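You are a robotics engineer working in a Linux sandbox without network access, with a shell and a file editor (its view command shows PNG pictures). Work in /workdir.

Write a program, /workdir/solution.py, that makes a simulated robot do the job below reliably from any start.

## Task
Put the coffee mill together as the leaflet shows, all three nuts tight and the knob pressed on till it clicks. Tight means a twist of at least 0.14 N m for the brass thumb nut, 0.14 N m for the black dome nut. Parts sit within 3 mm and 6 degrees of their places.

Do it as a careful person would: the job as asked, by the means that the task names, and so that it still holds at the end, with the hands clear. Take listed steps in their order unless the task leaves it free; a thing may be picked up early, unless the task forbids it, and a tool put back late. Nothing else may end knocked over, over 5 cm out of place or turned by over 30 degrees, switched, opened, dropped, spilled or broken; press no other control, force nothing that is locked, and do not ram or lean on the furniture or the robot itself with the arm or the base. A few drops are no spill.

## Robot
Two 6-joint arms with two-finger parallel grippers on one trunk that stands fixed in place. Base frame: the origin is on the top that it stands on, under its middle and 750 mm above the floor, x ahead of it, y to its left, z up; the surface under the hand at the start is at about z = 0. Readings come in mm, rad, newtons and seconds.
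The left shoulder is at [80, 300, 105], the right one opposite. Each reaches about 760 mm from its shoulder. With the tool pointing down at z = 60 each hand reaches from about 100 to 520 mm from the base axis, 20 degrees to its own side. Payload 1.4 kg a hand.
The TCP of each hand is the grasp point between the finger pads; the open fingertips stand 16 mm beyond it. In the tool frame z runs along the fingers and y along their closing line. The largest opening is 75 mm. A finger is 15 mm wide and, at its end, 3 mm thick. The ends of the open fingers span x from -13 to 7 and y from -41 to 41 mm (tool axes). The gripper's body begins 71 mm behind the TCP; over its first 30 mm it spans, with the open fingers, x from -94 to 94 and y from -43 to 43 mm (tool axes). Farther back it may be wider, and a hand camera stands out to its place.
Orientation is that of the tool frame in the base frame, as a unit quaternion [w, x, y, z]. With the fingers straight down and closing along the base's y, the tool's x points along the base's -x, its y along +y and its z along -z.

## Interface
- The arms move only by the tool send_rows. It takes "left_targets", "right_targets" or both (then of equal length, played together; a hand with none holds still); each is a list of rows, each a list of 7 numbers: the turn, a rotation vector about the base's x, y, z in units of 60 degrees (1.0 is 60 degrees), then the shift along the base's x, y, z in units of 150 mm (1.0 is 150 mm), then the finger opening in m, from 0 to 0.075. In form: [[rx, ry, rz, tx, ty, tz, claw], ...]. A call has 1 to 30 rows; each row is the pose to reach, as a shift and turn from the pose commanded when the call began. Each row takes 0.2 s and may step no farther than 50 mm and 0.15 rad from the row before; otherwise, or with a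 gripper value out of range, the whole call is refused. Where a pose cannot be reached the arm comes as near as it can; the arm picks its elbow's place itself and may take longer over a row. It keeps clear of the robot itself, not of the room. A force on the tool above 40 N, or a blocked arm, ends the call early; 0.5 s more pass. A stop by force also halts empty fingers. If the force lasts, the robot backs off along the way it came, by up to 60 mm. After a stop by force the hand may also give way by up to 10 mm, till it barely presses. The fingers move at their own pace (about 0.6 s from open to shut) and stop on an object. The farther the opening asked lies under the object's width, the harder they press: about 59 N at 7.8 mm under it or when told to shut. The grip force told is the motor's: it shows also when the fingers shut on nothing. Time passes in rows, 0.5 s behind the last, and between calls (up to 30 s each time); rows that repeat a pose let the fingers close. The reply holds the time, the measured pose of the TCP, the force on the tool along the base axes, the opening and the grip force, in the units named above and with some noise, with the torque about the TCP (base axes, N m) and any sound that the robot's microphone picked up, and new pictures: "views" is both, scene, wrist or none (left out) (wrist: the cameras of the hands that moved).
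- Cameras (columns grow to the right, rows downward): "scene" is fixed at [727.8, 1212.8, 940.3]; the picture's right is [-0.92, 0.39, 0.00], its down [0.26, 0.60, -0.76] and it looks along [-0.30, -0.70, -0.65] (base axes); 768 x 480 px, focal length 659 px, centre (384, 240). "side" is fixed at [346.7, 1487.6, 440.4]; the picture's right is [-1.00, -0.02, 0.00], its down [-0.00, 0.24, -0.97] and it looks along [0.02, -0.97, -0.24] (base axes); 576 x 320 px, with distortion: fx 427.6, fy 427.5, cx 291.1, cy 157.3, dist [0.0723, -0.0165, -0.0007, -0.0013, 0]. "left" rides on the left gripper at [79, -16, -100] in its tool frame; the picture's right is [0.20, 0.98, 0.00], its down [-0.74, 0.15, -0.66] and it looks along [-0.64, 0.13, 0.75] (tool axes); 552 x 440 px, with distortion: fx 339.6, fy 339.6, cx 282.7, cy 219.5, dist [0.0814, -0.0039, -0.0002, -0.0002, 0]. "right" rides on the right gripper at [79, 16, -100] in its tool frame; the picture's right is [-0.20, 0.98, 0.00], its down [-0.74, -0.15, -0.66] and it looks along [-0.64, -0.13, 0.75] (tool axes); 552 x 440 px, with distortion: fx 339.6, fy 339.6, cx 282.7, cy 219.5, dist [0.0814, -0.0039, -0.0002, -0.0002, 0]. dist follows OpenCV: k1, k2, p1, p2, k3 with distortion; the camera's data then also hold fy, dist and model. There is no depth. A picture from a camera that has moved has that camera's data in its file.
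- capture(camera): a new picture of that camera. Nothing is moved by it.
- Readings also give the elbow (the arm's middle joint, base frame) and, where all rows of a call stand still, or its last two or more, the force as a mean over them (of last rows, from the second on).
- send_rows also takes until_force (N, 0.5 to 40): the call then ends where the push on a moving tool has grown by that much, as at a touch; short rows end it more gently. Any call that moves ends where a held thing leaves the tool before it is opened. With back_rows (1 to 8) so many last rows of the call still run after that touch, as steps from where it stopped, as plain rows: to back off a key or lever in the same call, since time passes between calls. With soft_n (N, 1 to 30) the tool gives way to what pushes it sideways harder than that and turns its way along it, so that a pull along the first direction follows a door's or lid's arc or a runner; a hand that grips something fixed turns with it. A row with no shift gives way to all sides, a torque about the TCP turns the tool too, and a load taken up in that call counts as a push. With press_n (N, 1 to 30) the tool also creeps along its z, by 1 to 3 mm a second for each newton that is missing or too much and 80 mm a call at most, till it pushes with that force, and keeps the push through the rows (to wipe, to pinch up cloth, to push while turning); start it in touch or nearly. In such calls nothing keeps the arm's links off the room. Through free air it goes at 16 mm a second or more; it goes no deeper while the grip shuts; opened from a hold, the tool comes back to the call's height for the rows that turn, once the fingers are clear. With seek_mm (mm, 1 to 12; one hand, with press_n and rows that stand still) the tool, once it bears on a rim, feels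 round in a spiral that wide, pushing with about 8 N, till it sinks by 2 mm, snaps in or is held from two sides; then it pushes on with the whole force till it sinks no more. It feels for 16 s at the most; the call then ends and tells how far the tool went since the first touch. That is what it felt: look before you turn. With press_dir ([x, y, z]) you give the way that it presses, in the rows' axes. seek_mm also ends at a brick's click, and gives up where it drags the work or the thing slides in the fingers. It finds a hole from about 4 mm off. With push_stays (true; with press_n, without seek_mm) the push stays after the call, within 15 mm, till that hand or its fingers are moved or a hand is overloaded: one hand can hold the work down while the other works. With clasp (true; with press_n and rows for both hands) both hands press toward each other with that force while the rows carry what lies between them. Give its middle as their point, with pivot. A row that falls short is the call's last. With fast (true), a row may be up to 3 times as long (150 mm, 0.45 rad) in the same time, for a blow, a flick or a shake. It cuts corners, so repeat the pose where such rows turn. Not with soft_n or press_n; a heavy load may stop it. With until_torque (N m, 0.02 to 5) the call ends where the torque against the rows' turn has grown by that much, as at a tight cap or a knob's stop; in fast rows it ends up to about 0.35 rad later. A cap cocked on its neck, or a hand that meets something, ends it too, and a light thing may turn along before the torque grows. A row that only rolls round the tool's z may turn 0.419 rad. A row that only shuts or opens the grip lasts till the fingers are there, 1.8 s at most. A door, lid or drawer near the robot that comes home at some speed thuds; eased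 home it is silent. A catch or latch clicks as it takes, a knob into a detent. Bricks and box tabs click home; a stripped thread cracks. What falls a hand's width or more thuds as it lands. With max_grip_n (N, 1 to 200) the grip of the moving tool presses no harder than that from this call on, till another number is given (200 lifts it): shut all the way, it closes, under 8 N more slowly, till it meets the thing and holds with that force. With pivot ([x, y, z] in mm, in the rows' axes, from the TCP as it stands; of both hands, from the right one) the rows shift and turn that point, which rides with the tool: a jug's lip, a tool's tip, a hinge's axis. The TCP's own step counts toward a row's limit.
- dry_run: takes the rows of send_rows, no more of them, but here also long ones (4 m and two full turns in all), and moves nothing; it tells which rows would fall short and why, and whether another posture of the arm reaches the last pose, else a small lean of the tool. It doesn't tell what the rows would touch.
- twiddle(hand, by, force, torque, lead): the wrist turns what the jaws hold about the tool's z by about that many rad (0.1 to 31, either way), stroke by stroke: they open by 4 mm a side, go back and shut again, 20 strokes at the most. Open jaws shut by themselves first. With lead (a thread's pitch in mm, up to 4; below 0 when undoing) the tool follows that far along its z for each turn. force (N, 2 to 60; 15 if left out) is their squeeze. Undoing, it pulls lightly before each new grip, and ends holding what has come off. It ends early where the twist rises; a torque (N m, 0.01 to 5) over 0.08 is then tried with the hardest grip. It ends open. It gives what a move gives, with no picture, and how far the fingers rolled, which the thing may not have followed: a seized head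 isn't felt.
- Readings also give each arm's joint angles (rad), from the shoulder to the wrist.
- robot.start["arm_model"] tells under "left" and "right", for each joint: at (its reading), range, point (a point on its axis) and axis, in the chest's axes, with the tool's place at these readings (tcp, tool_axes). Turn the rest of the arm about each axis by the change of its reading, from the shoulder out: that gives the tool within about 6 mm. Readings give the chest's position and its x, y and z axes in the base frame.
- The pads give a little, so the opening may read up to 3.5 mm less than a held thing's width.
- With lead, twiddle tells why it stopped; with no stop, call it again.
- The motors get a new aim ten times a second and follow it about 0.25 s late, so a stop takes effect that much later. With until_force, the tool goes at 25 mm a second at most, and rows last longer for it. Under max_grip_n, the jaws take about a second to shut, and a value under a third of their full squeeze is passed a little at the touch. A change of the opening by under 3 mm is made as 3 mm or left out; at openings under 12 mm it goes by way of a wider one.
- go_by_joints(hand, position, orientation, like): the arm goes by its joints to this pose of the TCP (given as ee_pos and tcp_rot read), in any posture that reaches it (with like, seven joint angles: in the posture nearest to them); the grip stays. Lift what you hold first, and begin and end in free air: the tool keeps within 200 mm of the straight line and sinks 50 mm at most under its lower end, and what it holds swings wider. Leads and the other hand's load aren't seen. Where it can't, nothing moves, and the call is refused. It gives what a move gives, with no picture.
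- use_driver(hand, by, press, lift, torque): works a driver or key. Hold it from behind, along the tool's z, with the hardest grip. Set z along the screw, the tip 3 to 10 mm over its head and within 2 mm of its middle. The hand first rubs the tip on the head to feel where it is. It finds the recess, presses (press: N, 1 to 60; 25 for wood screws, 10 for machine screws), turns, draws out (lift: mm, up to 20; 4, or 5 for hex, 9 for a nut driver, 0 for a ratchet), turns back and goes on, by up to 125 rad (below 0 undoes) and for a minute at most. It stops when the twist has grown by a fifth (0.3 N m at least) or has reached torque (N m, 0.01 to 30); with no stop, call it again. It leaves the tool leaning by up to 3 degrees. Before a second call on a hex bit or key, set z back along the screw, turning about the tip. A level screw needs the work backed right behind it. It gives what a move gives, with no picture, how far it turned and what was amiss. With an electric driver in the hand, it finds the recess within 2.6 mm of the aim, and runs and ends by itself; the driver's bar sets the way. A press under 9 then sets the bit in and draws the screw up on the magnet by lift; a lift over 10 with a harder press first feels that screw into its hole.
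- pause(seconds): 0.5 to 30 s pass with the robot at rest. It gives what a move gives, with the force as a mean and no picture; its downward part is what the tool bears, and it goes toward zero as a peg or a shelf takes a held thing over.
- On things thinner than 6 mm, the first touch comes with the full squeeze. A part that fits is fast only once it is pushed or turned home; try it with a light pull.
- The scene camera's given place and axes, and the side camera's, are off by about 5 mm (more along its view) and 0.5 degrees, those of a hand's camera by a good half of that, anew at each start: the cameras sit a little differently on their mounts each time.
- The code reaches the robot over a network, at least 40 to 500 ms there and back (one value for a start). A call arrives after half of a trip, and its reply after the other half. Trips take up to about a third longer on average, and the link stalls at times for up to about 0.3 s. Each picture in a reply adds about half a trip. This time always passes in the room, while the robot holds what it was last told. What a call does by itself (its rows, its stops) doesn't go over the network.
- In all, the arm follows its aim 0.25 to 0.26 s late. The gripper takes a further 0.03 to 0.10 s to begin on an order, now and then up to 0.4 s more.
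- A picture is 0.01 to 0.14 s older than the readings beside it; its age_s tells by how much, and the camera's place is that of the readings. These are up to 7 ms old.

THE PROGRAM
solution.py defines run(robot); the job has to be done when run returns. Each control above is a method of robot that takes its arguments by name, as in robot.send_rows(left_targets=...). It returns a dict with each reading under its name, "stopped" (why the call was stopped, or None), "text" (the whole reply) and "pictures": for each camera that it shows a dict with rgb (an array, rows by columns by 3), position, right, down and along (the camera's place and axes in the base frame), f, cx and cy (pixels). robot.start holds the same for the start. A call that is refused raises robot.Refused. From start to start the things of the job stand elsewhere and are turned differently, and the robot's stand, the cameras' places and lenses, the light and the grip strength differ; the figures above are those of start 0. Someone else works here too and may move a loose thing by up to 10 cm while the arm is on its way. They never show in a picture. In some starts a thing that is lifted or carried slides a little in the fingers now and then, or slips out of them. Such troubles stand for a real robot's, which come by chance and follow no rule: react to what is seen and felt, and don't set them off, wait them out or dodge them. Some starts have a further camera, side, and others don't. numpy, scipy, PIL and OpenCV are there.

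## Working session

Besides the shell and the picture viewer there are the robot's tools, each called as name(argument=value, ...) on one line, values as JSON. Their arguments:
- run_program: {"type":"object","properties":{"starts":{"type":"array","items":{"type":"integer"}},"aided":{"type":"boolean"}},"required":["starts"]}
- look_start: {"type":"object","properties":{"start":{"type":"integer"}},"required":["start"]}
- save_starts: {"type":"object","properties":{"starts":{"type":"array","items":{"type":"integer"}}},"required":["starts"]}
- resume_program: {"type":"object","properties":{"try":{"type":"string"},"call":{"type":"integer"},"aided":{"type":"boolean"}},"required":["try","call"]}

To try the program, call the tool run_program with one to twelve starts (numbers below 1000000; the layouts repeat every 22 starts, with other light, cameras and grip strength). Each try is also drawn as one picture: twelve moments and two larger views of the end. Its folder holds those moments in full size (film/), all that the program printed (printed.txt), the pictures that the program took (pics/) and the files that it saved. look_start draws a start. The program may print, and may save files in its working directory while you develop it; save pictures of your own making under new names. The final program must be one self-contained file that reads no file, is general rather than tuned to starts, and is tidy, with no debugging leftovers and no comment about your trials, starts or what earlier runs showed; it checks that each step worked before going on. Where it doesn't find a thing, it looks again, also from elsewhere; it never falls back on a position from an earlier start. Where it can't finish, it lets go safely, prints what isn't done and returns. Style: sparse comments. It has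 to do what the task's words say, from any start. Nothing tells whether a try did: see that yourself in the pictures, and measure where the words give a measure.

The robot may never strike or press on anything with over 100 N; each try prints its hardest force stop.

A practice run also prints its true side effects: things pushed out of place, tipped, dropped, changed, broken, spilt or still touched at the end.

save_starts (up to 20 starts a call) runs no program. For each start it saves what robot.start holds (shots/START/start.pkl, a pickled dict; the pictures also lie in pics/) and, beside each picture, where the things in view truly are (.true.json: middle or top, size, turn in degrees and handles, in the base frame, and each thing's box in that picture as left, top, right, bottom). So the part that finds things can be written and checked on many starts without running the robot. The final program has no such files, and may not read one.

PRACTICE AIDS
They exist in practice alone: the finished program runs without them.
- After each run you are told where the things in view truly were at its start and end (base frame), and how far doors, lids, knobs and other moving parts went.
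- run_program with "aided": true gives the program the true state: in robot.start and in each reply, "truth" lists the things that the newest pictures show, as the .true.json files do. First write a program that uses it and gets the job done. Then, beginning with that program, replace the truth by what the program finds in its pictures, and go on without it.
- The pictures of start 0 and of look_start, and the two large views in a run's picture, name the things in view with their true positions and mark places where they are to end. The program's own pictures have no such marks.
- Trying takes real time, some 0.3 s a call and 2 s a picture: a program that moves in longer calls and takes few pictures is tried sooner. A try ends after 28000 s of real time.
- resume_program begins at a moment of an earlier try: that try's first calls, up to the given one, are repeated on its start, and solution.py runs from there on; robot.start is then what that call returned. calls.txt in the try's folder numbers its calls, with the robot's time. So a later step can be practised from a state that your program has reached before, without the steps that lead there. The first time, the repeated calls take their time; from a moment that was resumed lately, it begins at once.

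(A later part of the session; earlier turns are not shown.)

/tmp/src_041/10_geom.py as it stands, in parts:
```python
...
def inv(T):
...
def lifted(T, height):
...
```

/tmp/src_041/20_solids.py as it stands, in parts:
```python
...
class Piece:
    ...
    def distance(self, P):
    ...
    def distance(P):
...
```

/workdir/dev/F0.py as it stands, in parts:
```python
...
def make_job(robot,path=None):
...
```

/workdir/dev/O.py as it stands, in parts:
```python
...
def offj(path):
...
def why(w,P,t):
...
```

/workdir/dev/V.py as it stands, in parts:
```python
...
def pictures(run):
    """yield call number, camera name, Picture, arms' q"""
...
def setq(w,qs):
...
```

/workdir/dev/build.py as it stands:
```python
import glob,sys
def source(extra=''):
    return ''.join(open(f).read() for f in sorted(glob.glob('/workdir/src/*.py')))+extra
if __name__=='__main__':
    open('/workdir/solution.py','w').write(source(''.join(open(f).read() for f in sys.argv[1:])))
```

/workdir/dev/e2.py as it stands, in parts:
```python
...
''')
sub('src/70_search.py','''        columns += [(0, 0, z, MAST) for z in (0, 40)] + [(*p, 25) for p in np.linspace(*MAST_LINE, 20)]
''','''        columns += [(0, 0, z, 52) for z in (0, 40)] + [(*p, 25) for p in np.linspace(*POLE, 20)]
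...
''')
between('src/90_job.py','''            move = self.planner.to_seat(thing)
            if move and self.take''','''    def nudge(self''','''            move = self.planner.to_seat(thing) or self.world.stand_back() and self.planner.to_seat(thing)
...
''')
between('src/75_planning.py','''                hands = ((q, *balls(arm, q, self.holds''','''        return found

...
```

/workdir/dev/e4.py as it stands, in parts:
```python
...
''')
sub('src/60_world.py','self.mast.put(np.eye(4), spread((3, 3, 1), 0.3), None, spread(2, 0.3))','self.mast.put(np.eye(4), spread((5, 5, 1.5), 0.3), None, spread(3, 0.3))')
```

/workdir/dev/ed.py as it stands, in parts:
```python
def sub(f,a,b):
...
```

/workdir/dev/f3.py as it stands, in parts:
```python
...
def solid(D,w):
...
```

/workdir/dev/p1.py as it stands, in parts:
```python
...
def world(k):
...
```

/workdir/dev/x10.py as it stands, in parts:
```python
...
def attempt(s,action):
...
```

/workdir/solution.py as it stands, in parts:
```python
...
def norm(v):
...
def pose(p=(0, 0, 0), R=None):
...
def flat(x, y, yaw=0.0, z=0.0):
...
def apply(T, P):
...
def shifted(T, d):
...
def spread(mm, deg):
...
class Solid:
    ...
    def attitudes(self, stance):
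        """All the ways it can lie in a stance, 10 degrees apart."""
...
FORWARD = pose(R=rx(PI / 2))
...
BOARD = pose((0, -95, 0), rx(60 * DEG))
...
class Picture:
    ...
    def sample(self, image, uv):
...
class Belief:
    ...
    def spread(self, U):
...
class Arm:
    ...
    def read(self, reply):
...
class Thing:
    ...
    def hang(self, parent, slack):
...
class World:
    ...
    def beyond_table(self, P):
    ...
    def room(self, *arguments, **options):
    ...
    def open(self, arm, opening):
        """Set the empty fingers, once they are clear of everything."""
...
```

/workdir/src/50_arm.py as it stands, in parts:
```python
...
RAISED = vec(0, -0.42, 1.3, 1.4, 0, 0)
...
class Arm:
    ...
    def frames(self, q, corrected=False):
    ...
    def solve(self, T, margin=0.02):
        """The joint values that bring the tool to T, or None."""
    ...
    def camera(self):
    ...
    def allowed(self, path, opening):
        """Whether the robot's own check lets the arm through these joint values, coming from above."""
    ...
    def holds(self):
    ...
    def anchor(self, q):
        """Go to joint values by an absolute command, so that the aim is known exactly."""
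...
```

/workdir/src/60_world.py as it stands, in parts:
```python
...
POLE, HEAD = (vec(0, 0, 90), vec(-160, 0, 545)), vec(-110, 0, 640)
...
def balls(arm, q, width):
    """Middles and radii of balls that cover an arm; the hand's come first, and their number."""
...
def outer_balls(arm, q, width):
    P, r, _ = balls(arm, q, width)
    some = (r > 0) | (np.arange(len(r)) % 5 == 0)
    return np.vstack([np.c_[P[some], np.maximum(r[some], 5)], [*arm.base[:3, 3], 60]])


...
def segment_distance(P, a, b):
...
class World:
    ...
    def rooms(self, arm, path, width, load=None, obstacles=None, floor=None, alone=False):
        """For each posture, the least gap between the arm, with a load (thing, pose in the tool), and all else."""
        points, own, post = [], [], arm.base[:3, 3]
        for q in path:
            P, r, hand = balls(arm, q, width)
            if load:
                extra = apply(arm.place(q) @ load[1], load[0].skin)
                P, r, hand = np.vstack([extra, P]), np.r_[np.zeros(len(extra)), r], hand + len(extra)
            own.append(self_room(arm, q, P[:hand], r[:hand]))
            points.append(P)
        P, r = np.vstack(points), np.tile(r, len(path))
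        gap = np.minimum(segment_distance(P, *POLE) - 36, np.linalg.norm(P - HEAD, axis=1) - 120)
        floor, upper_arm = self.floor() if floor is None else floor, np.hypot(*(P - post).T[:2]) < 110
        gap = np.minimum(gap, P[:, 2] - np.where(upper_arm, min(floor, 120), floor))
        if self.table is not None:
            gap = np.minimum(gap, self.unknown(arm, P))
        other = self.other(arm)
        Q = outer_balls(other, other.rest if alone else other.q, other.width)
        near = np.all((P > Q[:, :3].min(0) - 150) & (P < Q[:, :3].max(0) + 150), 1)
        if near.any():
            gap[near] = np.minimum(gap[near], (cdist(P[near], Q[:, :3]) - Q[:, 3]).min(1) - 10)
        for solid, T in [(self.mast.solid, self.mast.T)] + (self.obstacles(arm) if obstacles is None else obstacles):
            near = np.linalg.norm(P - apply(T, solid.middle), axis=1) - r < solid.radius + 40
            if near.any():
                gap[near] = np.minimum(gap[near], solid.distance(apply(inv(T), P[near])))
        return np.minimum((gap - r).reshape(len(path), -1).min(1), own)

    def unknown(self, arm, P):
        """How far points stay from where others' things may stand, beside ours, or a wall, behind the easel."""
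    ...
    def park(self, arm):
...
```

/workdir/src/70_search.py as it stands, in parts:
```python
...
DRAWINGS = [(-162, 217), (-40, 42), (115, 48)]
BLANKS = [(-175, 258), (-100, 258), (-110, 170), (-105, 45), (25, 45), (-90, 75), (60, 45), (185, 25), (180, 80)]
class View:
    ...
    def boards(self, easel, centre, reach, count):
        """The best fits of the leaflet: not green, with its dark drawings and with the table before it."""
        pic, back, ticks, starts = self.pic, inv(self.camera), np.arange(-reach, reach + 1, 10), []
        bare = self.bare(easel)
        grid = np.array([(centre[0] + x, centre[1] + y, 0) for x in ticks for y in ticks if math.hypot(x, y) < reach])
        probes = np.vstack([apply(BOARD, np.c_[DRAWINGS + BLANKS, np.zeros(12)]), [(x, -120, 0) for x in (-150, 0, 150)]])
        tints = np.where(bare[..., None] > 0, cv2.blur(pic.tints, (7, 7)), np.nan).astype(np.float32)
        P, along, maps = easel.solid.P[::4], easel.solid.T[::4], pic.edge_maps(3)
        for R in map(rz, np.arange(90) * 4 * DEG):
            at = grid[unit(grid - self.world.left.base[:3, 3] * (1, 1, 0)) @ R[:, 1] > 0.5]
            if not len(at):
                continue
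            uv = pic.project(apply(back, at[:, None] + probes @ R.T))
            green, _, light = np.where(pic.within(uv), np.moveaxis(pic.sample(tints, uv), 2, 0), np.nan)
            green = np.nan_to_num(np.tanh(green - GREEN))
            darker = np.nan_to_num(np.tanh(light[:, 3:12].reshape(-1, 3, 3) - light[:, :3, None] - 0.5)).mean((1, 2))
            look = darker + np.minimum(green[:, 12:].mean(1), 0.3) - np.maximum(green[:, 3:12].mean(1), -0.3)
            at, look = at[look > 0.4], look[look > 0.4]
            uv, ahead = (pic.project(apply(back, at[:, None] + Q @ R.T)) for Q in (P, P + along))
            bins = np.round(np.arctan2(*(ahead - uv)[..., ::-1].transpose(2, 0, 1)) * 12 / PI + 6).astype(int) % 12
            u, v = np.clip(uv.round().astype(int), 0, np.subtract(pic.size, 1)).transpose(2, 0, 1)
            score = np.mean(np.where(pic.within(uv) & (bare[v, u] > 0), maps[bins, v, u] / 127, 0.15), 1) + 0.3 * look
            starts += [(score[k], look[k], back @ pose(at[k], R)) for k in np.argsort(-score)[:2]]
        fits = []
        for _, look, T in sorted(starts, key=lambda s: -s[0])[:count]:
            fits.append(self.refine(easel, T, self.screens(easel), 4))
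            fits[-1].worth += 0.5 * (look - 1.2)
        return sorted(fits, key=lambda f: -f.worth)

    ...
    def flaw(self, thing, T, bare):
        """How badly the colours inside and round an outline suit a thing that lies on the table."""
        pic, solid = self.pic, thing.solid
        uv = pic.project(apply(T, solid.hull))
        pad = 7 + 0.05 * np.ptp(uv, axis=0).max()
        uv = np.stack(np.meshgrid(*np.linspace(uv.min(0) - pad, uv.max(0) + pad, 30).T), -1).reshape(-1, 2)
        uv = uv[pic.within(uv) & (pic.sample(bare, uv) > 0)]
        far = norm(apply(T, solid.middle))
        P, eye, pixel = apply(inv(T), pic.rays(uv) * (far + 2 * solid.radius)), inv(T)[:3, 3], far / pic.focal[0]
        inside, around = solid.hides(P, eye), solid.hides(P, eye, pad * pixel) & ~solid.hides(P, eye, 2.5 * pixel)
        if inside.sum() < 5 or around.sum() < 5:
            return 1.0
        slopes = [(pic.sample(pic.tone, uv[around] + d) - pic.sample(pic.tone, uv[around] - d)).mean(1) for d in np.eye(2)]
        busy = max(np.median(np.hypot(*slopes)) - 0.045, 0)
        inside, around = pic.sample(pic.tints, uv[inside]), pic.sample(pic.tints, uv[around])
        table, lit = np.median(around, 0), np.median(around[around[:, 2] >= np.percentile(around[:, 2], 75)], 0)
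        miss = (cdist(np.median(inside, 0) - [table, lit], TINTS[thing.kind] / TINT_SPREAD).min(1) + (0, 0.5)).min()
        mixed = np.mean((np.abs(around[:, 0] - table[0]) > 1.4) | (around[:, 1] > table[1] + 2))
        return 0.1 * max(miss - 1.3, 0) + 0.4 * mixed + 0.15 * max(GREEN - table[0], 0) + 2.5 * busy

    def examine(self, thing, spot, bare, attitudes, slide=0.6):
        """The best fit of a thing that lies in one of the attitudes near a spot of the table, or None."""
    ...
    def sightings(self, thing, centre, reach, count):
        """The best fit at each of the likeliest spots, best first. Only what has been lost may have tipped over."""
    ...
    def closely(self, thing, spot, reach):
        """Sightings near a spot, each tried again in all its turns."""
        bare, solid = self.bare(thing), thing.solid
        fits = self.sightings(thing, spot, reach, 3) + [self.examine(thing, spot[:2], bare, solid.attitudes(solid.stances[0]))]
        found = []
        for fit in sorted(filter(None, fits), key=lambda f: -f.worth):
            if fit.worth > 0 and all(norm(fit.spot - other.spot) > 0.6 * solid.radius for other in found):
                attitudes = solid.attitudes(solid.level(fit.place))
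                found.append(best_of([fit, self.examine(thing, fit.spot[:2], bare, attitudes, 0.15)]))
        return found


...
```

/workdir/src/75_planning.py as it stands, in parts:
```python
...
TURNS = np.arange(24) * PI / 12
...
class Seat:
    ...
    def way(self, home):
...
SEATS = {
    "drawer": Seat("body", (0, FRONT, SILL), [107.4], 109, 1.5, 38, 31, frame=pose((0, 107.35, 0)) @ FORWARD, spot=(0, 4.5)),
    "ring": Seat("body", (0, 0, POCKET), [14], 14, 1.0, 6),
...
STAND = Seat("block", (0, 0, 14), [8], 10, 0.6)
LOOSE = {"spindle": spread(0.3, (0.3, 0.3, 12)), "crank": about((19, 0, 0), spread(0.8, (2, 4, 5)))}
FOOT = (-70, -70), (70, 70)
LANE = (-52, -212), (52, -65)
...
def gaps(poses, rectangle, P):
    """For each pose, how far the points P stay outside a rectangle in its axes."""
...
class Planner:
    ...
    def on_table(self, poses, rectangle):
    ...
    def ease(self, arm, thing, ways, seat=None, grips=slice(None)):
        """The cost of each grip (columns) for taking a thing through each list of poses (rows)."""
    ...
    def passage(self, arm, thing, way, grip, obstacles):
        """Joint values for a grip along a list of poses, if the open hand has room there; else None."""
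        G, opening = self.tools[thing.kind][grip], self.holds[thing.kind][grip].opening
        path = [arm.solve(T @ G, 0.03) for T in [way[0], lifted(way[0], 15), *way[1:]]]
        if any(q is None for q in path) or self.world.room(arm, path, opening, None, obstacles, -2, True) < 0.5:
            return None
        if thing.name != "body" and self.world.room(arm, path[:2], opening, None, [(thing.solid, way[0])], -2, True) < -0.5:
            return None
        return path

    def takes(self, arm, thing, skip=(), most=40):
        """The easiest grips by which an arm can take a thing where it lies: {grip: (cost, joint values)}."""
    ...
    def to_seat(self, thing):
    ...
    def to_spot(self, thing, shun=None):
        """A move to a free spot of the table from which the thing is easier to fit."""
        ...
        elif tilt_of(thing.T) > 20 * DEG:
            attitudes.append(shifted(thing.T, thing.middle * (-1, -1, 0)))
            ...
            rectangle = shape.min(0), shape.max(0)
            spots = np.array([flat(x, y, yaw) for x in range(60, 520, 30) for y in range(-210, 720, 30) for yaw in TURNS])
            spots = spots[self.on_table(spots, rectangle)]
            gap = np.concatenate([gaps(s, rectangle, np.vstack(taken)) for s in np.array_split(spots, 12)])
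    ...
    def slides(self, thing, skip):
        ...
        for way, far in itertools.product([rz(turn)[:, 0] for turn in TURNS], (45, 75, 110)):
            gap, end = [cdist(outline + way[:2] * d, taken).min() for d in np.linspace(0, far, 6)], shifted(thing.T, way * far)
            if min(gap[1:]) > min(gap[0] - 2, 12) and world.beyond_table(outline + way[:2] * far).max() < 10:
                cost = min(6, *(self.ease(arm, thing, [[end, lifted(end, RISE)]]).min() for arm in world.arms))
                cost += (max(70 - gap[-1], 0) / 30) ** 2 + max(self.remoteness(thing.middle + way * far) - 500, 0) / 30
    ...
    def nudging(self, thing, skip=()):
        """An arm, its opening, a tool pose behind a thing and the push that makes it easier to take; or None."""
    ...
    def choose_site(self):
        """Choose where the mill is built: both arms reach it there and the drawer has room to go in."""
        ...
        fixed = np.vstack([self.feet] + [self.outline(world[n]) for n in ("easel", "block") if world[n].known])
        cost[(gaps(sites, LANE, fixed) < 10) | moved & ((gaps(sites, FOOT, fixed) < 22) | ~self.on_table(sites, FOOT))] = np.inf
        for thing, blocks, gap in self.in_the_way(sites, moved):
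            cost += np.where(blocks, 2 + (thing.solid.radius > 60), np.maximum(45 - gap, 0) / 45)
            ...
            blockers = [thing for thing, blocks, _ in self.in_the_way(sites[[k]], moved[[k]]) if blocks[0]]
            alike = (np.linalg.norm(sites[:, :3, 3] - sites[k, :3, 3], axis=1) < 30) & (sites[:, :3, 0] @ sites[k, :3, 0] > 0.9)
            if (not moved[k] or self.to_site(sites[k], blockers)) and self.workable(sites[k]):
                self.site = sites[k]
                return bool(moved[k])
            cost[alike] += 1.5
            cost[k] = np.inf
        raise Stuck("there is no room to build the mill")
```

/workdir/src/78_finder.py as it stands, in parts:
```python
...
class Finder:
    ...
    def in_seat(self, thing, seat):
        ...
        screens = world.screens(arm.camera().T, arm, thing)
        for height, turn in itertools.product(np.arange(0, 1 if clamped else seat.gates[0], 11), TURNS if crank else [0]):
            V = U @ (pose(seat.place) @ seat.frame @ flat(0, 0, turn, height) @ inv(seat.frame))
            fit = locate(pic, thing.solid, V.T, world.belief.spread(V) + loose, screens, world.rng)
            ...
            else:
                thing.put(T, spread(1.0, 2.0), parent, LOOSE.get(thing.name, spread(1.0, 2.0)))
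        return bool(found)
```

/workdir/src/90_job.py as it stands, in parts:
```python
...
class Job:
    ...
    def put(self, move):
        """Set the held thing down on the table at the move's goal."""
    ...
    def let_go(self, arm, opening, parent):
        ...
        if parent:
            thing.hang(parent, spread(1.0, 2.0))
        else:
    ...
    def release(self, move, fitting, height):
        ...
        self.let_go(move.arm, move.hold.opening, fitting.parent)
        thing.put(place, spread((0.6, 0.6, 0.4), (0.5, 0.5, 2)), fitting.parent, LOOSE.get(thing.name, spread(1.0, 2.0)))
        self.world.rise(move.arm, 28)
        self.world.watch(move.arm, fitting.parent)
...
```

```bash
cd /workdir/dev; cat > e5.py <<'E'
from ed import *
sub('src/70_search.py','''        probes = np.vstack([apply(BOARD, np.c_[DRAWINGS + BLANKS, np.zeros(12)]), [(x, -120, 0) for x in (-150, 0, 150)]])
''','''        before = [(x, -120, 0) for x in (-150, 0, 150)]
        probes = np.vstack([apply(BOARD, np.c_[DRAWINGS + BLANKS, np.zeros(12)]), before])
''')
sub('src/70_search.py','''        slopes = [(pic.sample(pic.tone, uv[around] + d) - pic.sample(pic.tone, uv[around] - d)).mean(1) for d in np.eye(2)]
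        busy = max(np.median(np.hypot(*slopes)) - 0.045, 0)
''','''        slopes = [pic.sample(pic.tone, uv[around] + d) - pic.sample(pic.tone, uv[around] - d) for d in np.eye(2)]
        busy = max(np.median(np.hypot(*np.mean(slopes, 2))) - 0.045, 0)
''')
sub('src/70_search.py','''        fits = self.sightings(thing, spot, reach, 3) + [self.examine(thing, spot[:2], bare, solid.attitudes(solid.stances[0]))]
        found = []
''','''        fits, found = self.sightings(thing, spot, reach, 3), []
        fits.append(self.examine(thing, spot[:2], bare, solid.attitudes(solid.stances[0])))
''')
sub('src/75_planning.py','''109, 1.5, 38, 31, frame=pose((0, 107.35, 0)) @ FORWARD, spot=(0, 4.5)),''','''109, 1.5, 38, 31, pose((0, 107.35, 0)) @ FORWARD, (0, 4.5)),''')
sub('src/75_planning.py','''        if thing.name != "body" and self.world.room(arm, path[:2], opening, None, [(thing.solid, way[0])], -2, True) < -0.5:
            return None
        return path
''','''        itself = [(thing.solid, way[0])] * (thing.name != "body")
        return path if self.world.room(arm, path[:2], opening, None, itself, -2, True) > -0.5 else None
''')
sub('src/75_planning.py','''            spots = np.array([flat(x, y, yaw) for x in range(60, 520, 30) for y in range(-210, 720, 30) for yaw in TURNS])
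''','''            spots = np.array([flat(*at) for at in itertools.product(range(60, 520, 30), range(-210, 720, 30), TURNS)])
''')
sub('src/75_planning.py','''            gap, end = [cdist(outline + way[:2] * d, taken).min() for d in np.linspace(0, far, 6)], shifted(thing.T, way * far)
            if min(gap[1:]) > min(gap[0] - 2, 12) and world.beyond_table(outline + way[:2] * far).max() < 10:
''','''            gap = [cdist(outline + way[:2] * d, taken).min() for d in np.linspace(0, far, 6)]
            if min(gap[1:]) > min(gap[0] - 2, 12) and world.beyond_table(outline + way[:2] * far).max() < 10:
                end = shifted(thing.T, way * far)
''')
sub('src/75_planning.py','''        cost[(gaps(sites, LANE, fixed) < 10) | moved & ((gaps(sites, FOOT, fixed) < 22) | ~self.on_table(sites, FOOT))] = np.inf
''','''        cost[gaps(sites, LANE, fixed) < 10] = np.inf
        cost[moved & ((gaps(sites, FOOT, fixed) < 22) | ~self.on_table(sites, FOOT))] = np.inf
''')
sub('src/75_planning.py','''            alike = (np.linalg.norm(sites[:, :3, 3] - sites[k, :3, 3], axis=1) < 30) & (sites[:, :3, 0] @ sites[k, :3, 0] > 0.9)
''','')
sub('src/75_planning.py','''            cost[alike] += 1.5
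''','''            close = np.linalg.norm(sites[:, :3, 3] - sites[k, :3, 3], axis=1) < 30
            cost[close & (sites[:, :3, 0] @ sites[k, :3, 0] > 0.9)] += 1.5
''')
sub('src/78_finder.py','''        for height, turn in itertools.product(np.arange(0, 1 if clamped else seat.gates[0], 11), TURNS if crank else [0]):
''','''        heights = [0] if clamped else np.arange(0, seat.gates[0], 11)
        for height, turn in itertools.product(heights, TURNS if crank else [0]):
''')
sub('src/90_job.py','''        thing.put(place, spread((0.6, 0.6, 0.4), (0.5, 0.5, 2)), fitting.parent, LOOSE.get(thing.name, spread(1.0, 2.0)))
''','''        thing.put(place, spread((0.6, 0.6, 0.4), (0.5, 0.5, 2)), fitting.parent, LOOSE.get(thing.name, SNUG))
''')
sub('src/78_finder.py','''thing.put(T, spread(1.0, 2.0), parent, LOOSE.get(thing.name, spread(1.0, 2.0)))''','''thing.put(T, SNUG, parent, LOOSE.get(thing.name, SNUG))''')
sub('src/90_job.py','''thing.hang(parent, spread(1.0, 2.0))''','''thing.hang(parent, SNUG)''')
sub('src/75_planning.py','''LOOSE = {''','''SNUG = spread(1.0, 2.0)
LOOSE = {''')
E
python e5.py; cd ..; python dev/build.py; awk 'length>120 {print FILENAME": "FNR": "$0}' src/*.py; python -m pyflakes solution.py 2>&1 | head; python -c "import ast;ast.parse(open('solution.py').read())"; cd dev; cat > k4.py <<'E'
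from V import *
for run,ckn,name in (('041_start335','crank','dome'),('041_start332','lid','wheel'),('041_start344','survey','drawer'),('041_start340','spindle','hopper')):
    w,P=offj(run+'/ck_%s.pkl'%ckn);t=w[name];t0=time.time()
    if P.site is None: P.choose_site()
    m=P.to_seat(t);t1=time.time();m2=P.to_spot(t);print(run,name,t.middle,m and m.arm.name,m2 and (m2.arm.name,m2.goal[:3,3]),'%.1f %.1f'%(t1-t0,time.time()-t1))
    print(P.nudging(t) is not None)
E
timeout 500 python k4.py
```

```text
python3.13: No module named pyflakes
041_start335 dome [-39.16 -69.99   9.99] right ('right', array([ 120., -120.,    0.])) 4.3 3.1
True
041_start332 wheel [ -6.9  221.34   4.8 ] left ('left', array([120.,  90.,   0.])) 2.9 2.0
True
041_start344 drawer [107.78 495.85  20.79] left ('left', array([150., 570.,   0.])) 5.7 1.0
True
041_start340 hopper [487.76 573.19  22.9 ] left ('left', array([360., 450.,   0.])) 2.7 1.1
True
```

```bash
cd /workdir; cat dev/r1.py dev/r311.py; grep -n "== CK" runs/041_start332/log.txt runs/041_start335/log.txt | tail -22 | cut -c1-120; cat dev/ev.sh dev/lg.sh dev/tb.sh
```

```text
def run(robot):
    path,name,hint=min(RES,key=lambda r:abs(r[0]-robot.start['time_s']))[1:]
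    job=make_job(robot,path);w=job.world
    for a in w.arms: a.read(robot.start);a.opening=min(max(a.width,0),75);a.anchor(a.q)
    if name: w[name].lose(vec(*hint))
    job.attempt(job.recover)
    try: job.run()
    finally: save_arm()
    P_('crank error',job.crank_error()/DEG);print('t',job.world.robot.last['time_s'])
RES=[(1035,'/workdir/runs/038_start311/ck_nut1.pkl','nut 2',(454,395,46)),(777,'/workdir/runs/038_start317/ck_nut1.pkl','nut 2',(669,402,40))]
runs/041_start332/log.txt:60:== CK survey call 54 t 250.2 real 640
runs/041_start332/log.txt:75:== CK body call 73 t 294.4 real 689
runs/041_start332/log.txt:100:== CK drawer call 117 t 366.9 real 766
runs/041_start332/log.txt:122:== CK ring call 144 t 404.5 real 806
runs/041_start332/log.txt:152:== CK spindle call 171 t 439.2 real 851
runs/041_start332/log.txt:192:== CK hopper call 236 t 535.4 real 963
runs/041_start332/log.txt:246:== CK nut 1 call 319 t 718.1 real 1293
runs/041_start332/log.txt:307:== CK nut 2 call 426 t 927.6 real 1631
runs/041_start332/log.txt:351:== CK lid call 462 t 975.7 real 1706
runs/041_start335/log.txt:44:== CK survey call 48 t 193.9 real 505
runs/041_start335/log.txt:63:== CK body call 68 t 227.0 real 569
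runs/041_start335/log.txt:122:== CK drawer call 182 t 391.6 real 756
runs/041_start335/log.txt:359:== CK ring call 600 t 1108.0 real 1598
runs/041_start335/log.txt:382:== CK spindle call 625 t 1144.3 real 1637
runs/041_start335/log.txt:434:== CK hopper call 685 t 1238.9 real 1803
runs/041_start335/log.txt:490:== CK nut 1 call 759 t 1420.9 real 2202
runs/041_start335/log.txt:537:== CK nut 2 call 841 t 1609.7 real 2553
runs/041_start335/log.txt:578:== CK lid call 877 t 1660.2 real 2635
runs/041_start335/log.txt:616:== CK wheel call 907 t 1697.5 real 2690
runs/041_start335/log.txt:645:== CK crank call 936 t 1739.0 real 2742
#!/bin/bash
# ev.sh run start from-pattern n
grep -E "LOST|note|NOTHING|recognise|follow_up|TROUBLE|to_seat|to_spot|nudging|take|put|seated|CK|press|ACROSS|swing|in_seat|peck|rub|force|choose_site" /workdir/runs/$(printf %03d $1)_start$2/log.txt | sed 's/np.float64//g; s/array//g; s/, None//; s/work advance advance//; s/  */ /g' | cut -c1-${5:-135} | sed -n "/$3/,\$p" | head -${4:-30}
#!/bin/bash
# lg.sh run start n [all]
f=runs/$(printf %03d $1)_start$2/log.txt
if [ -n "$4" ]; then sed '/^Traceback/,$d' $f; else sed '/^Traceback/,$d' $f | grep -v "^   see.* s0"; fi | cut -c1-200 | tail -${3:-20}
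sed -n '/^Traceback/,$p' $f | grep -E "^  File|Stuck|Error|Slipped" | sed -E 's/.*in //' | grep -v "^g$" | tr '\n' ' '; echo
#!/bin/bash
# tb.sh run start n-th-trouble lines-before
f=runs/$(printf %03d $1)_start$2/log.txt
grep -v "^   see.* s0" $f | sed -E 's/ *stops so far.*//; s/the commanded pose is now the measured one//; s/np.float64//g; s/approached as far as the arm can: //' | grep -vE "^  #.* w [0-9.]+ [0-9.]+ *$" | awk -v n=$3 '{print} /^!! TROUBLE/{k++; if(k==n) exit}' | tail -${4:-8} | cut -c1-${5:-250}
```

```bash
cd /workdir; echo "RES=[(975,'/workdir/runs/041_start332/ck_lid.pkl',None,None),(1739,'/workdir/runs/041_start335/ck_crank.pkl',None,None)]" > dev/r332.py; python dev/build.py dev/H.py dev/F0.py dev/x10.py dev/r1.py dev/r332.py; python -c "import ast;ast.parse(open('solution.py').read())"; sed -n '460,463p' runs/041_start332/calls.txt; sed -n '935,937p' runs/041_start335/calls.txt
```

```text
460 975.7 s send_rows
461 975.8 s capture
462 976.6 s capture
463 978.2 s dry_run
935 1739.0 s capture
936 1739.8 s capture
937 1741.9 s dry_run
```

resume_program(try="041_start332", call=462, aided=true)

```text
start 332: the program ran to its end; ended at 2049 s after 2007 calls; force stops 0; side effects: none; picture: runs/046_start332/film.png
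truly, at the start (base frame, mm): coffee mill body middle [387.0, 228.0, 47.0], turned -42.0 degrees; grounds drawer middle [258.0, 473.0, 21.0], turned -17.0 degrees; ring burr middle [96.0, 101.0, 11.0], turned -137.0 degrees; burr spindle middle [240.0, 168.0, 63.0], turned -126.0 degrees; copper hopper middle [669.0, 577.0, 23.0], turned 126.0 degrees; hopper lid middle [173.0, -49.0, 7.0], turned 123.0 degrees; grind wheel middle [-3.0, 228.0, 5.0], turned -61.0 degrees; steel crank middle [116.0, 407.0, 12.0], turned 155.0 degrees; brass thumb nut middle [480.0, 448.0, 8.0], turned -71.0 degrees; brass thumb nut middle [701.0, 433.0, 8.0], turned -168.0 degrees; black dome nut middle [313.0, 142.0, 10.0], turned -20.0 degrees; crank knob middle [508.0, 295.0, 13.0], turned 133.0 degrees; leaflet middle [598.0, 88.0, 133.0], turned -128.0 degrees; spindle block middle [240.0, 168.0, 7.0], turned -126.0 degrees
truly, at the end (base frame, mm): coffee mill body middle [393.0, 226.0, 47.0], turned -136.0 degrees; grounds drawer middle [373.0, 246.0, 31.0], turned -135.0 degrees; ring burr middle [391.0, 226.0, 73.0], turned -136.0 degrees; burr spindle middle [392.0, 226.0, 111.0], turned -137.0 degrees; copper hopper middle [392.0, 226.0, 99.0], turned 44.0 degrees; hopper lid middle [392.0, 227.0, 129.0], turned -172.0 degrees; grind wheel middle [1.0, 228.0, 5.0], turned -61.0 degrees; steel crank middle [116.0, 407.0, 12.0], turned 155.0 degrees; brass thumb nut middle [391.0, 154.0, 89.0], turned -179.0 degrees; brass thumb nut middle [393.0, 298.0, 89.0], turned -138.0 degrees; black dome nut middle [313.0, 142.0, 10.0], turned -20.0 degrees; crank knob middle [508.0, 295.0, 13.0], turned 133.0 degrees
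the wheel is out of reach
the wheel is out of reach
the wheel is out of reach
the wheel is out of reach
the wheel is out of reach
the wheel is out of reach
the wheel slipped out of the fingers
the wheel is out of reach
Not in place: wheel, crank, dome, knob
t 2049.2
```

```bash
cd /workdir; sed 's/np.float64//g; s/array//g; s/  */ /g' runs/046_start332/log.txt | grep -v "see#.* s0" | cut -c1-210 | head -90
```

```text
== CK survey call 466 t 985.7 real 7
 to_seat wheel left w39 lean18 q[-2.82 -0.21 2.56 1.04 0.21 -0.59]
 #475 send t1001 n4 l [-8.5, 216.3, 64.6] F [-0.7, -0.6, 0.9] T [0.0, -0.01, 0.01] w 59.1 0.1 left hand out of reach, approached as far as the arm can: row 1 (row 1: the arm would meet the robot's body; short b
 #478 send t1003 n17 l [-8.3, 216.9, 55.2] F [0.5, 0.1, 1.2] T [0.04, -0.03, 0.0] w 59.1 0.1 left hand out of reach, approached as far as the arm can: row 5 (row 5: the arm would meet the robot's body; short by
 truth wheel [-3.0, 228.0, 5.0] -61.0 0 [0.0, 10.0] est-true [-3.7 -5.6 -0.2] yaw 1.1 tilt 0.0
 take (False, 'wheel', 59.1, 'level 82.1/1.5', 'call', 480, 't', 1006.0, None)
 to_seat none wheel
 stand_back (True, [(1.1), (-0.5)])
 to_seat none wheel
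 stand_back (True, [(-0.71), (-0.5)])
 to_spot none wheel
 lose ('LOST', 'wheel', ([ -7., 222., 5.]))
!! TROUBLE Stuck('the wheel is out of reach') call 741 work advance advance fit insert fetch rearrange
 note ('wheel', 'worth 0.57', ([ -7., 224., 5.]), 'yaw 1 tilt 0', (([-4., -4., -0.]), -61.0, 0))
 to_seat none wheel
 stand_back (True, [(1.1), (-0.5)])
 to_seat none wheel
 stand_back (True, [(2.42), (-0.5)])
 to_spot none wheel
 lose ('LOST', 'wheel', ([ -7., 224., 5.]))
!! TROUBLE Stuck('the wheel is out of reach') call 967 work advance advance fit insert fetch rearrange
 recognise ('wheel', (0.35), 971)
 note ('wheel', 'worth 0.57', ([ -6., 222., 5.]), 'yaw -2 tilt 0', (([-3., -6., -0.]), -61.0, 0))
 to_seat none wheel
 stand_back (True, [(1.1), (-0.5)])
 to_seat none wheel
 stand_back (True, [(-0.7), (-0.5)])
 to_spot none wheel
 lose ('LOST', 'wheel', ([ -6., 222., 5.]))
!! TROUBLE Stuck('the wheel is out of reach') call 1181 work advance advance fit insert fetch rearrange
 note ('wheel', 'worth 0.56', ([ -7., 222., 5.]), 'yaw 0 tilt 0', (([-4., -6., -0.]), -61.0, 0))
 to_seat none wheel
 stand_back (True, [(1.1), (-0.5)])
 to_seat none wheel
 stand_back (True, [(-0.71), (-0.5)])
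 to_spot none wheel
 lose ('LOST', 'wheel', ([ -7., 222., 5.]))
!! TROUBLE Stuck('the wheel is out of reach') call 1474 work advance advance fit insert fetch rearrange
 note ('wheel', 'worth 0.56', ([ -5., 222., 5.]), 'yaw -6 tilt 0', (([-2., -6., -0.]), -61.0, 0))
 to_seat none wheel
 stand_back (True, [(1.1), (-0.5)])
 to_seat none wheel
 stand_back (True, [(-0.7), (-0.5)])
 to_spot none wheel
 lose ('LOST', 'wheel', ([ -5., 222., 5.]))
!! TROUBLE Stuck('the wheel is out of reach') call 1671 work advance advance fit insert fetch rearrange
 note ('wheel', 'worth 0.67', ([ -7., 223., 5.]), 'yaw -3 tilt 0', (([-4., -5., -0.]), -61.0, 0))
 to_seat none wheel
 stand_back (True, [(1.1), (-0.5)])
 to_seat none wheel
 stand_back (True, [(2.42), (-0.5)])
 to_spot none wheel
 lose ('LOST', 'wheel', ([ -7., 223., 5.]))
!! TROUBLE Stuck('the wheel is out of reach') call 2110 work advance advance fit insert fetch rearrange
 note ('wheel', 'worth 0.74', ([ -8., 222., 5.]), 'yaw -2 tilt 0', (([-5., -6., -0.]), -61.0, 0))
 to_seat wheel left w39 lean36 q[-2.35 0.27 2.28 1.2 0.06 -0.08]
 #2132 send t1834 n8 l [-1.2, 215.7, 37.9] F [-0.5, -0.2, -1.0] T [-0.03, 0.03, 0.04] w 0.0 16.3 stopped in row 6 (left hand): the held thing left the tool; the commanded pose is now the measured one left hand 
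!! TROUBLE Stuck('the wheel slipped out of the fingers') call 2133 work advance advance fit insert fetch take line follow play <genexpr> send send
 lose ('LOST', 'wheel', ([ -6., 220., 23.]))
 note ('wheel', 'worth 0.58', ([ -2., 222., 5.]), 'yaw 2 tilt 0', (([-3., -6., -0.]), -61.0, 0))
 to_seat wheel left w39 lean18 q[-2.8 -0.23 2.57 1.05 0.2 -0.59]
 #2143 send t1863 n28 l [-8.4, 214.1, 66.2] F [-1.9, -1.8, 2.3] T [0.07, -0.08, -0.06] w 62.6 0.1 left hand out of reach, approached as far as the arm can: row 27 (row 27: the arm would meet the robot's body; s
 #2146 send t1866 n4 l [-7.7, 214.2, 60.1] F [0.1, 0.3, 0.1] T [0.05, -0.03, -0.01] w 58.4 0.2 left hand out of reach, approached as far as the arm can: row 1 (row 1: the arm would meet the robot's body; short 
 #2149 send t1868 n15 l [-6.7, 214.5, 51.1] F [0.1, -1.0, 0.8] T [0.0, -0.04, -0.06] w 58.4 0.0 left hand out of reach, approached as far as the arm can: row 4 (row 4: the arm would meet the robot's body; short
 truth wheel [1.0, 228.0, 5.0] -61.0 0 [0.0, 10.0] est-true [-3.7 -5.6 -0.2] yaw 2.0 tilt 0.0
 take (False, 'wheel', 58.4, 'level 76.2/1.5', 'call', 2151, 't', 1870.7, None)
 to_seat none wheel
 stand_back (True, [(1.1), (-0.5)])
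 to_seat none wheel
 stand_back (True, [(-0.68), (-0.5)])
 to_spot none wheel
 lose ('LOST', 'wheel', ([ -3., 222., 5.]))
!! TROUBLE Stuck('the wheel is out of reach') call 2467 work advance advance fit insert fetch rearrange
crank error 69.53287103850097
```

View /workdir/runs/046_start332/film.png

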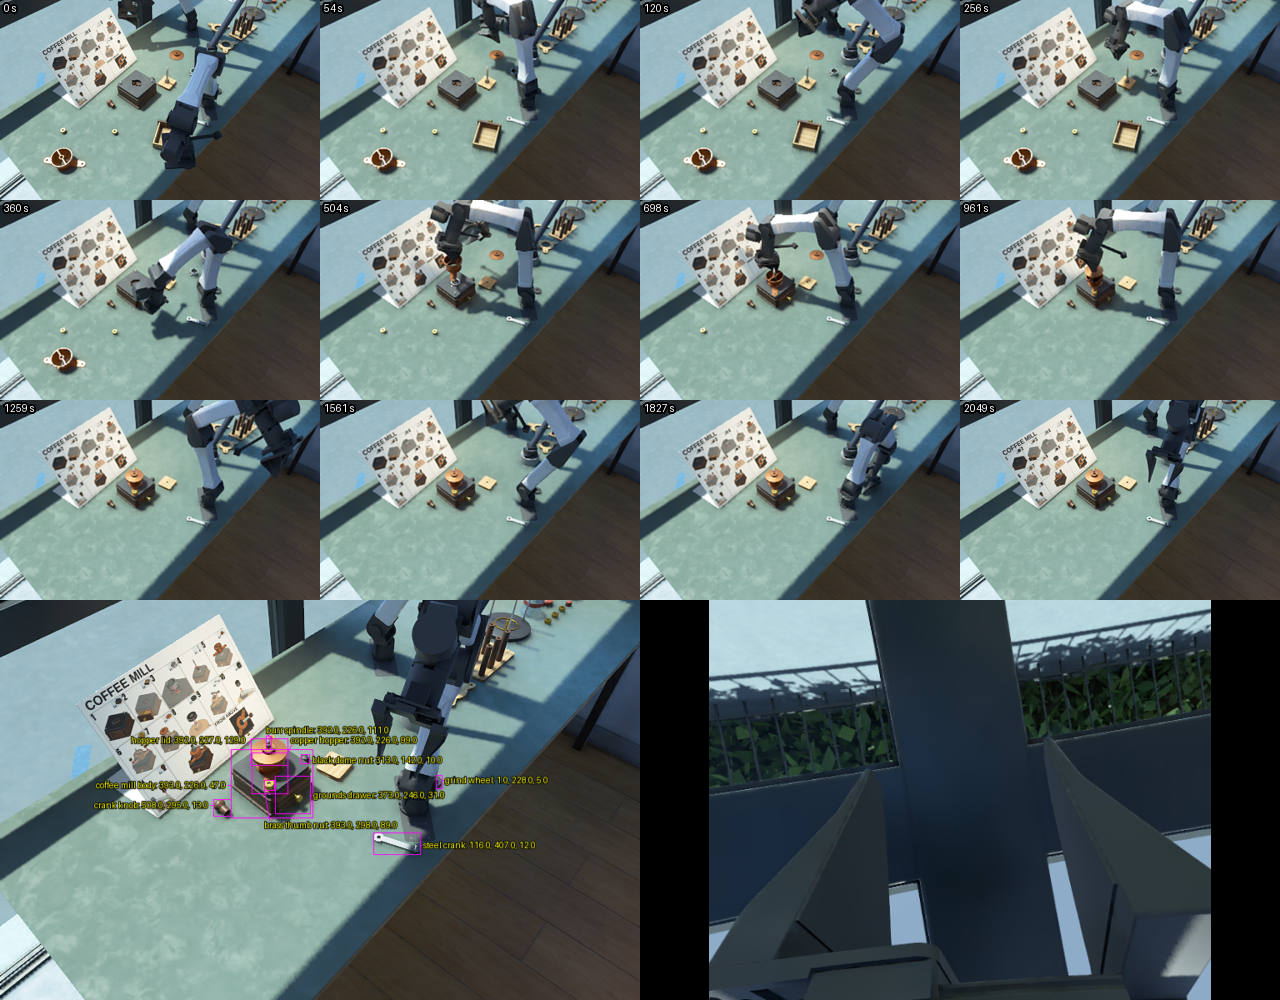

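```bash
cd /workdir; cat > dev/q4.py <<'E'

def run(robot):
    job=make_job(robot,'/workdir/runs/041_start332/ck_lid.pkl');w=job.world;P=job.planner
    for a in w.arms: a.read(robot.start);a.opening=min(max(a.width,0),75);a.anchor(a.q)
    job.attempt(job.recover)
    t=w['wheel'];texts=[]
    dr=robot.dry_run
    class R:
        def __getattr__(s,k): return getattr(w.robot,k)
        def dry_run(s,**k): r=dr(**k);texts.append(r['text']);return r
    for a in w.arms: a.robot=R()
    def probe(arm,n):
        T=P.takes(arm,t,most=150);print(arm.name,'takes',len(T))
        for g,(c,path) in sorted(T.items(),key=lambda x:x[1][0])[:n]:
            ok=arm.allowed(path[::-1],P.holds['wheel'][g].opening)
            print('  ',g,'%.1f'%c,path[0],ok,texts[-1].replace('\n',' ')[:230])
    probe(w.left,5)
    for sw in (1.1,-0.71,2.42):
        w.left.rest=RAISED+(sw,0,0,0,0,0);w.park(w.left);print('swing',sw);probe(w.right,6)
        print('   allowed',sum(w.right.allowed(path[::-1],59) for g,(c,path) in P.takes(w.right,t,most=150).items()))
E
python dev/build.py dev/H.py dev/F0.py dev/x10.py dev/q4.py; cd dev; cat > k5.py <<'E'
from V import *
w,P=offj('041_start332/ck_lid.pkl');t=w['wheel']
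for sw in (1.1,-.71,2.42):
    w.left.rest=RAISED+(sw,0,0,0,0,0);why(w,P,t)
E
python k5.py
```

```text
left 130 {('base', -40): 6, ('base', -35): 16, ('base', -45): 2, ('base', -55): 6, ('base', -65): 1, ('base', -50): 1, ('base', -20): 24, ('base', -15): 22, ('base', -5): 4, ('base', -10): 8, ('base', -30): 17, 'ok': 5, ('base', -25): 18}
right 60 {'ik': 9, ('base', -45): 5, ('base', -55): 6, ('base', -65): 3, ('base', -20): 6, ('base', -30): 5, ('base', -35): 9, ('base', -40): 3, ('base', -25): 3, ('base', -15): 2, ('base', -10): 1, ('base', -50): 2, ('base', -60): 1, ('base', -75): 2, ('base', -80): 1, ('base', -70): 2}
left 130 {('base', -40): 6, ('base', -35): 16, ('base', -45): 2, ('base', -55): 6, ('base', -65): 1, ('base', -50): 1, ('base', -20): 24, ('base', -15): 22, ('base', -5): 4, ('base', -10): 8, ('base', -30): 17, 'ok': 5, ('base', -25): 18}
right 60 {'ik': 9, ('base', -45): 2, ('base', -55): 3, ('base', -65): 2, ('base', -20): 9, ('base', -30): 5, ('base', -35): 10, ('base', -40): 3, ('base', -25): 9, ('base', -15): 3, ('base', -10): 2, ('base', -5): 1, ('base', -70): 1, ('base', -75): 1}
left 130 {('base', -40): 6, ('base', -35): 16, ('base', -45): 2, ('base', -55): 6, ('base', -65): 1, ('base', -50): 1, ('base', -20): 24, ('base', -15): 22, ('base', -5): 4, ('base', -10): 8, ('base', -30): 17, 'ok': 5, ('base', -25): 18}
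right 60 {'ik': 9, ('base', -45): 3, ('base', -55): 5, ('base', -65): 2, ('base', -20): 8, ('base', -30): 7, ('base', -35): 6, ('base', -40): 2, ('base', -25): 6, ('base', -15): 3, ('base', -10): 2, ('base', -5): 1, ('base', -50): 3, ('base', -75): 2, ('base', -70): 1}
```

resume_program(try="041_start332", call=462, aided=true)

```text
start 332: the program ran to its end; ended at 997 s after 11 calls; force stops 0; side effects: none; picture: runs/047_start332/film.png
truly, at the start (base frame, mm): coffee mill body middle [387.0, 228.0, 47.0], turned -42.0 degrees; grounds drawer middle [258.0, 473.0, 21.0], turned -17.0 degrees; ring burr middle [96.0, 101.0, 11.0], turned -137.0 degrees; burr spindle middle [240.0, 168.0, 63.0], turned -126.0 degrees; copper hopper middle [669.0, 577.0, 23.0], turned 126.0 degrees; hopper lid middle [173.0, -49.0, 7.0], turned 123.0 degrees; grind wheel middle [-3.0, 228.0, 5.0], turned -61.0 degrees; steel crank middle [116.0, 407.0, 12.0], turned 155.0 degrees; brass thumb nut middle [480.0, 448.0, 8.0], turned -71.0 degrees; brass thumb nut middle [701.0, 433.0, 8.0], turned -168.0 degrees; black dome nut middle [313.0, 142.0, 10.0], turned -20.0 degrees; crank knob middle [508.0, 295.0, 13.0], turned 133.0 degrees; leaflet middle [598.0, 88.0, 133.0], turned -128.0 degrees; spindle block middle [240.0, 168.0, 7.0], turned -126.0 degrees
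truly, at the end (base frame, mm): coffee mill body middle [393.0, 226.0, 47.0], turned -136.0 degrees; grounds drawer middle [373.0, 246.0, 31.0], turned -135.0 degrees; burr spindle middle [392.0, 226.0, 111.0], turned -137.0 degrees; copper hopper middle [392.0, 226.0, 99.0], turned 44.0 degrees; hopper lid middle [392.0, 227.0, 129.0], turned -172.0 degrees; grind wheel middle [-3.0, 228.0, 5.0], turned -61.0 degrees; steel crank middle [116.0, 407.0, 12.0], turned 155.0 degrees; brass thumb nut middle [391.0, 154.0, 89.0], turned -179.0 degrees; brass thumb nut middle [393.0, 298.0, 89.0], turned -138.0 degrees; black dome nut middle [313.0, 142.0, 10.0], turned -20.0 degrees; crank knob middle [508.0, 295.0, 13.0], turned 133.0 degrees
left takes 5
   515 4.8 [-2.76 -0.33  2.59  1.02  0.16 -0.66] False left hand would fall short: row 11, 12, 13, 14 (row 11: the arm would meet the robot's body; short by 16.0 mm and 0.0 rad; another posture of the arm reaches the last pose)
   736 5.9 [-2.16  0.27  2.28  1.19 -0.02  0.03] False left hand would fall short: row 7, 8, 9, 10, 11, 12, 13, 14 (row 7: the arm would meet the robot's body; short by 30.0 mm and 0.192 rad; another posture of the arm reaches the last pose)
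   514 6.8 [-2.82 -0.21  2.56  1.04  0.21 -0.59] True every row is in reach
   737 7.3 [-2.17  0.16  2.34  1.14 -0.01  0.03] False left hand would fall short: row 7, 8, 9, 10, 11, 12, 13, 14 (row 7: the arm would meet the robot's body; short by 7.0 mm and 0.035 rad; another posture of the arm reaches the last pose)
   691 7.5 [-2.32  0.28  2.28  1.19  0.05 -0.06] False left hand would fall short: row 11, 12, 13, 14 (row 11: the arm would meet the robot's body; short by 15.0 mm and 0.017 rad; another posture of the arm reaches the last pose)
swing 1.1
right takes 0
   allowed 0
swing -0.71
right takes 0
   allowed 0
swing 2.42
right takes 0
   allowed 0
```

```bash
cd /workdir/dev; cat > k5.py <<'E'
from V import *
w,P=offj('041_start332/ck_lid.pkl');t=w['wheel'];arm=w.right
way=[t.T,lifted(t.T,45)];cost=P.ease(arm,t,[way])[0]
w.left.rest=RAISED+(-.71,0,0,0,0,0)
rows=[]
for g in np.flatnonzero(np.isfinite(cost)):
    G=P.tools['wheel'][g];path=[arm.solve(T@G,.03) for T in [way[0],lifted(way[0],15),way[1]]]
    if any(q is None for q in path): continue
    B=[balls(arm,q,59) for q in path];Pp=np.vstack([b[0] for b in B]);r=np.concatenate([b[1] for b in B])
    Q=outer_balls(w.left,w.left.rest,75);D=cdist(Pp,Q[:,:3])-Q[:,3]-10-r[:,None];i,j=np.unravel_index(D.argmin(),D.shape)
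    pole=(segment_distance(Pp,*POLE)-36-r);foot=w.mast.solid.distance(Pp)-r;un=w.unknown(arm,Pp)-r
    rows.append((min(D.min(),pole.min(),foot.min(),un.min()),g,path[0].round(2),'other %.0f (ball %d of %d; own %d)'%(D.min(),j,len(Q),i%len(B[0][1])),'pole %.0f (%d)'%(pole.min(),pole.argmin()%len(B[0][1])),'foot %.0f unk %.0f (%d)'%(foot.min(),un.min(),un.argmin()%len(B[0][1]))))
print(len(B[0][1]),B[0][2])
for r in sorted(rows,key=lambda r:-r[0])[:22]: print(*r[1:])
print(w.table.points[w.table.vertices].round())
E
python k5.py
```

```text
301 291
345 [1.63 0.54 1.77 0.01 0.18 0.16] other -1 (ball 90 of 91; own 241) pole 2 (293) foot -1 unk 18 (300)
299 [ 1.69  0.58  1.64  0.2  -0.05 -0.06] other 0 (ball 90 of 91; own 264) pole -6 (294) foot 1 unk 16 (300)
344 [1.64 0.59 1.63 0.21 0.16 0.17] other -8 (ball 90 of 91; own 253) pole 8 (294) foot 1 unk 16 (300)
298 [ 1.69  0.65  1.47  0.4  -0.04 -0.06] other -11 (ball 90 of 91; own 264) pole -5 (294) foot 4 unk 12 (300)
390 [1.58 0.57 1.7  0.11 0.41 0.39] other -11 (ball 90 of 91; own 241) pole 23 (293) foot 20 unk 16 (300)
252 [ 1.71  0.76  1.24  0.66 -0.17 -0.32] other -15 (ball 90 of 91; own 264) pole -7 (295) foot 27 unk 4 (300)
253 [ 1.72  0.67  1.43  0.46 -0.21 -0.31] other -2 (ball 90 of 91; own 264) pole -16 (294) foot 23 unk 10 (300)
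207 [ 1.73  0.8   1.15  0.77 -0.29 -0.58] other -7 (ball 90 of 91; own 265) pole -17 (295) foot 48 unk 1 (300)
389 [1.59 0.62 1.56 0.3  0.36 0.42] other -17 (ball 90 of 91; own 253) pole 21 (294) foot 21 unk 13 (300)
343 [1.65 0.65 1.46 0.41 0.14 0.18] other -17 (ball 90 of 91; own 264) pole 7 (294) foot 5 unk 12 (300)
300 [ 1.69  0.53  1.78 -0.   -0.06 -0.05] other 11 (ball 90 of 91; own 205) pole -17 (293) foot -1 unk 19 (300)
435 [1.53 0.65 1.55 0.31 0.61 0.66] other -18 (ball 90 of 91; own 253) pole 38 (294) foot 45 unk 12 (300)
161 [ 1.72  0.98  0.79  1.11 -0.31 -0.86] other -17 (ball 90 of 91; own 266) pole -19 (296) foot 72 unk -9 (300)
206 [ 1.71  0.91  0.94  0.96 -0.23 -0.59] other -19 (ball 90 of 91; own 265) pole -13 (295) foot 53 unk -9 (300)
434 [1.56 0.69 1.42 0.48 0.53 0.68] other -19 (ball 90 of 91; own 253) pole 34 (294) foot 45 unk 9 (300)
433 [1.58 0.75 1.27 0.65 0.45 0.7 ] other -21 (ball 90 of 91; own 269) pole 28 (295) foot 46 unk 5 (300)
388 [1.61 0.68 1.4  0.49 0.3  0.43] other -21 (ball 90 of 91; own 253) pole 19 (294) foot 23 unk 9 (300)
254 [ 1.74  0.61  1.59  0.27 -0.25 -0.3 ] other 10 (ball 90 of 91; own 264) pole -21 (294) foot 20 unk 14 (300)
297 [ 1.68  0.73  1.28  0.61 -0.03 -0.07] other -22 (ball 90 of 91; own 264) pole 1 (294) foot 14 unk 6 (300)
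432 [1.61 0.83 1.1  0.82 0.37 0.71] other -23 (ball 89 of 91; own 290) pole 19 (295) foot 48 unk -1 (300)
208 [ 1.75  0.73  1.32  0.59 -0.36 -0.57] other 6 (ball 90 of 91; own 265) pole -23 (294) foot 45 unk 7 (300)
480 [1.5  0.77 1.3  0.63 0.76 0.98] other -24 (ball 90 of 91; own 269) pole 49 (295) foot 80 unk 3 (300)
[[ 541. -154.]
 [ 802.  180.]
 [ 802.  187.]
 [ 749.  568.]
 [ 749.  569.]
 [ 745.  574.]
 [ 745.  574.]
 [ 689.  608.]
 [ 684.  611.]
 [ 684.  611.]
 [ 678.  613.]
 [ 672.  615.]
 [ 666.  615.]
 [ 659.  615.]
 [ 230.  548.]
 [ 229.  547.]
 [  65.  428.]
 [  62.  425.]
 [ -25.  231.]
 [ -26.  229.]
 [ -27.  226.]
 [ -40.    0.]
 [ -39.  -10.]
 [ -35.  -20.]
 [ -28.  -28.]
 [ -20.  -35.]
 [ -10.  -39.]
 [ 154.  -96.]
 [ 155.  -96.]
 [ 161.  -97.]
 [ 538. -155.]]
```

```bash
cd /workdir/dev; python - <<'E'
from ed import *
sub('src/60_world.py','[*arm.base[:3, 3], 60]])','[*arm.frames(q)[1][:3, 3], 46]])')
sub('src/60_world.py','segment_distance(P, *POLE) - 36','segment_distance(P, *POLE) - 26')
E
grep -n "outer_balls" ../src/*.py | cut -c1-150; cat > k5.py <<'E'
from V import *
w,P=offj('041_start332/ck_lid.pkl');t=w['wheel'];arm=w.right
ims=[]
for n,cam,pic,qs in pictures('041_start332'):
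    if cam=='right' and n>462 and len(ims)<3 or cam=='left' and 462<n<520 and len(ims)<2:
        setq(w,qs);a=w.left if cam=='left' else w.right;print(n,cam,w.left.q)
        C=inv(a.camera().T);im=pic.rgb[:,:,::-1].copy()
        ims.append(im)
cv2.imwrite('/workdir/view/a.png',np.hstack(ims))
E
python k5.py; ls ../runs/046_start332/pics | sed 's/.*_//' | sort | uniq -c
```

```text
../src/60_world.py:77:def outer_balls(arm, q, width):
../src/60_world.py:183:        Q = outer_balls(other, other.rest if alone else other.q, other.width)
../src/70_search.py:28:        for *p, radius in np.vstack([columns] + [outer_balls(a, a.q, a.width) for a in world.arms if a is not arm]):
../src/75_planning.py:411:                yield poses, outer_balls(arm, path[1], 0), float(arm.strain(path[1]))
../src/75_planning.py:424:                hands = [q is not None and outer_balls(arm, q, 35) for q in ring]
469 left [-2.8  -0.3   2.42  1.26  0.21 -0.59]
472 left [-2.81 -0.3   2.44  1.23  0.21 -0.59]
     16 left.json
     16 left.png
```

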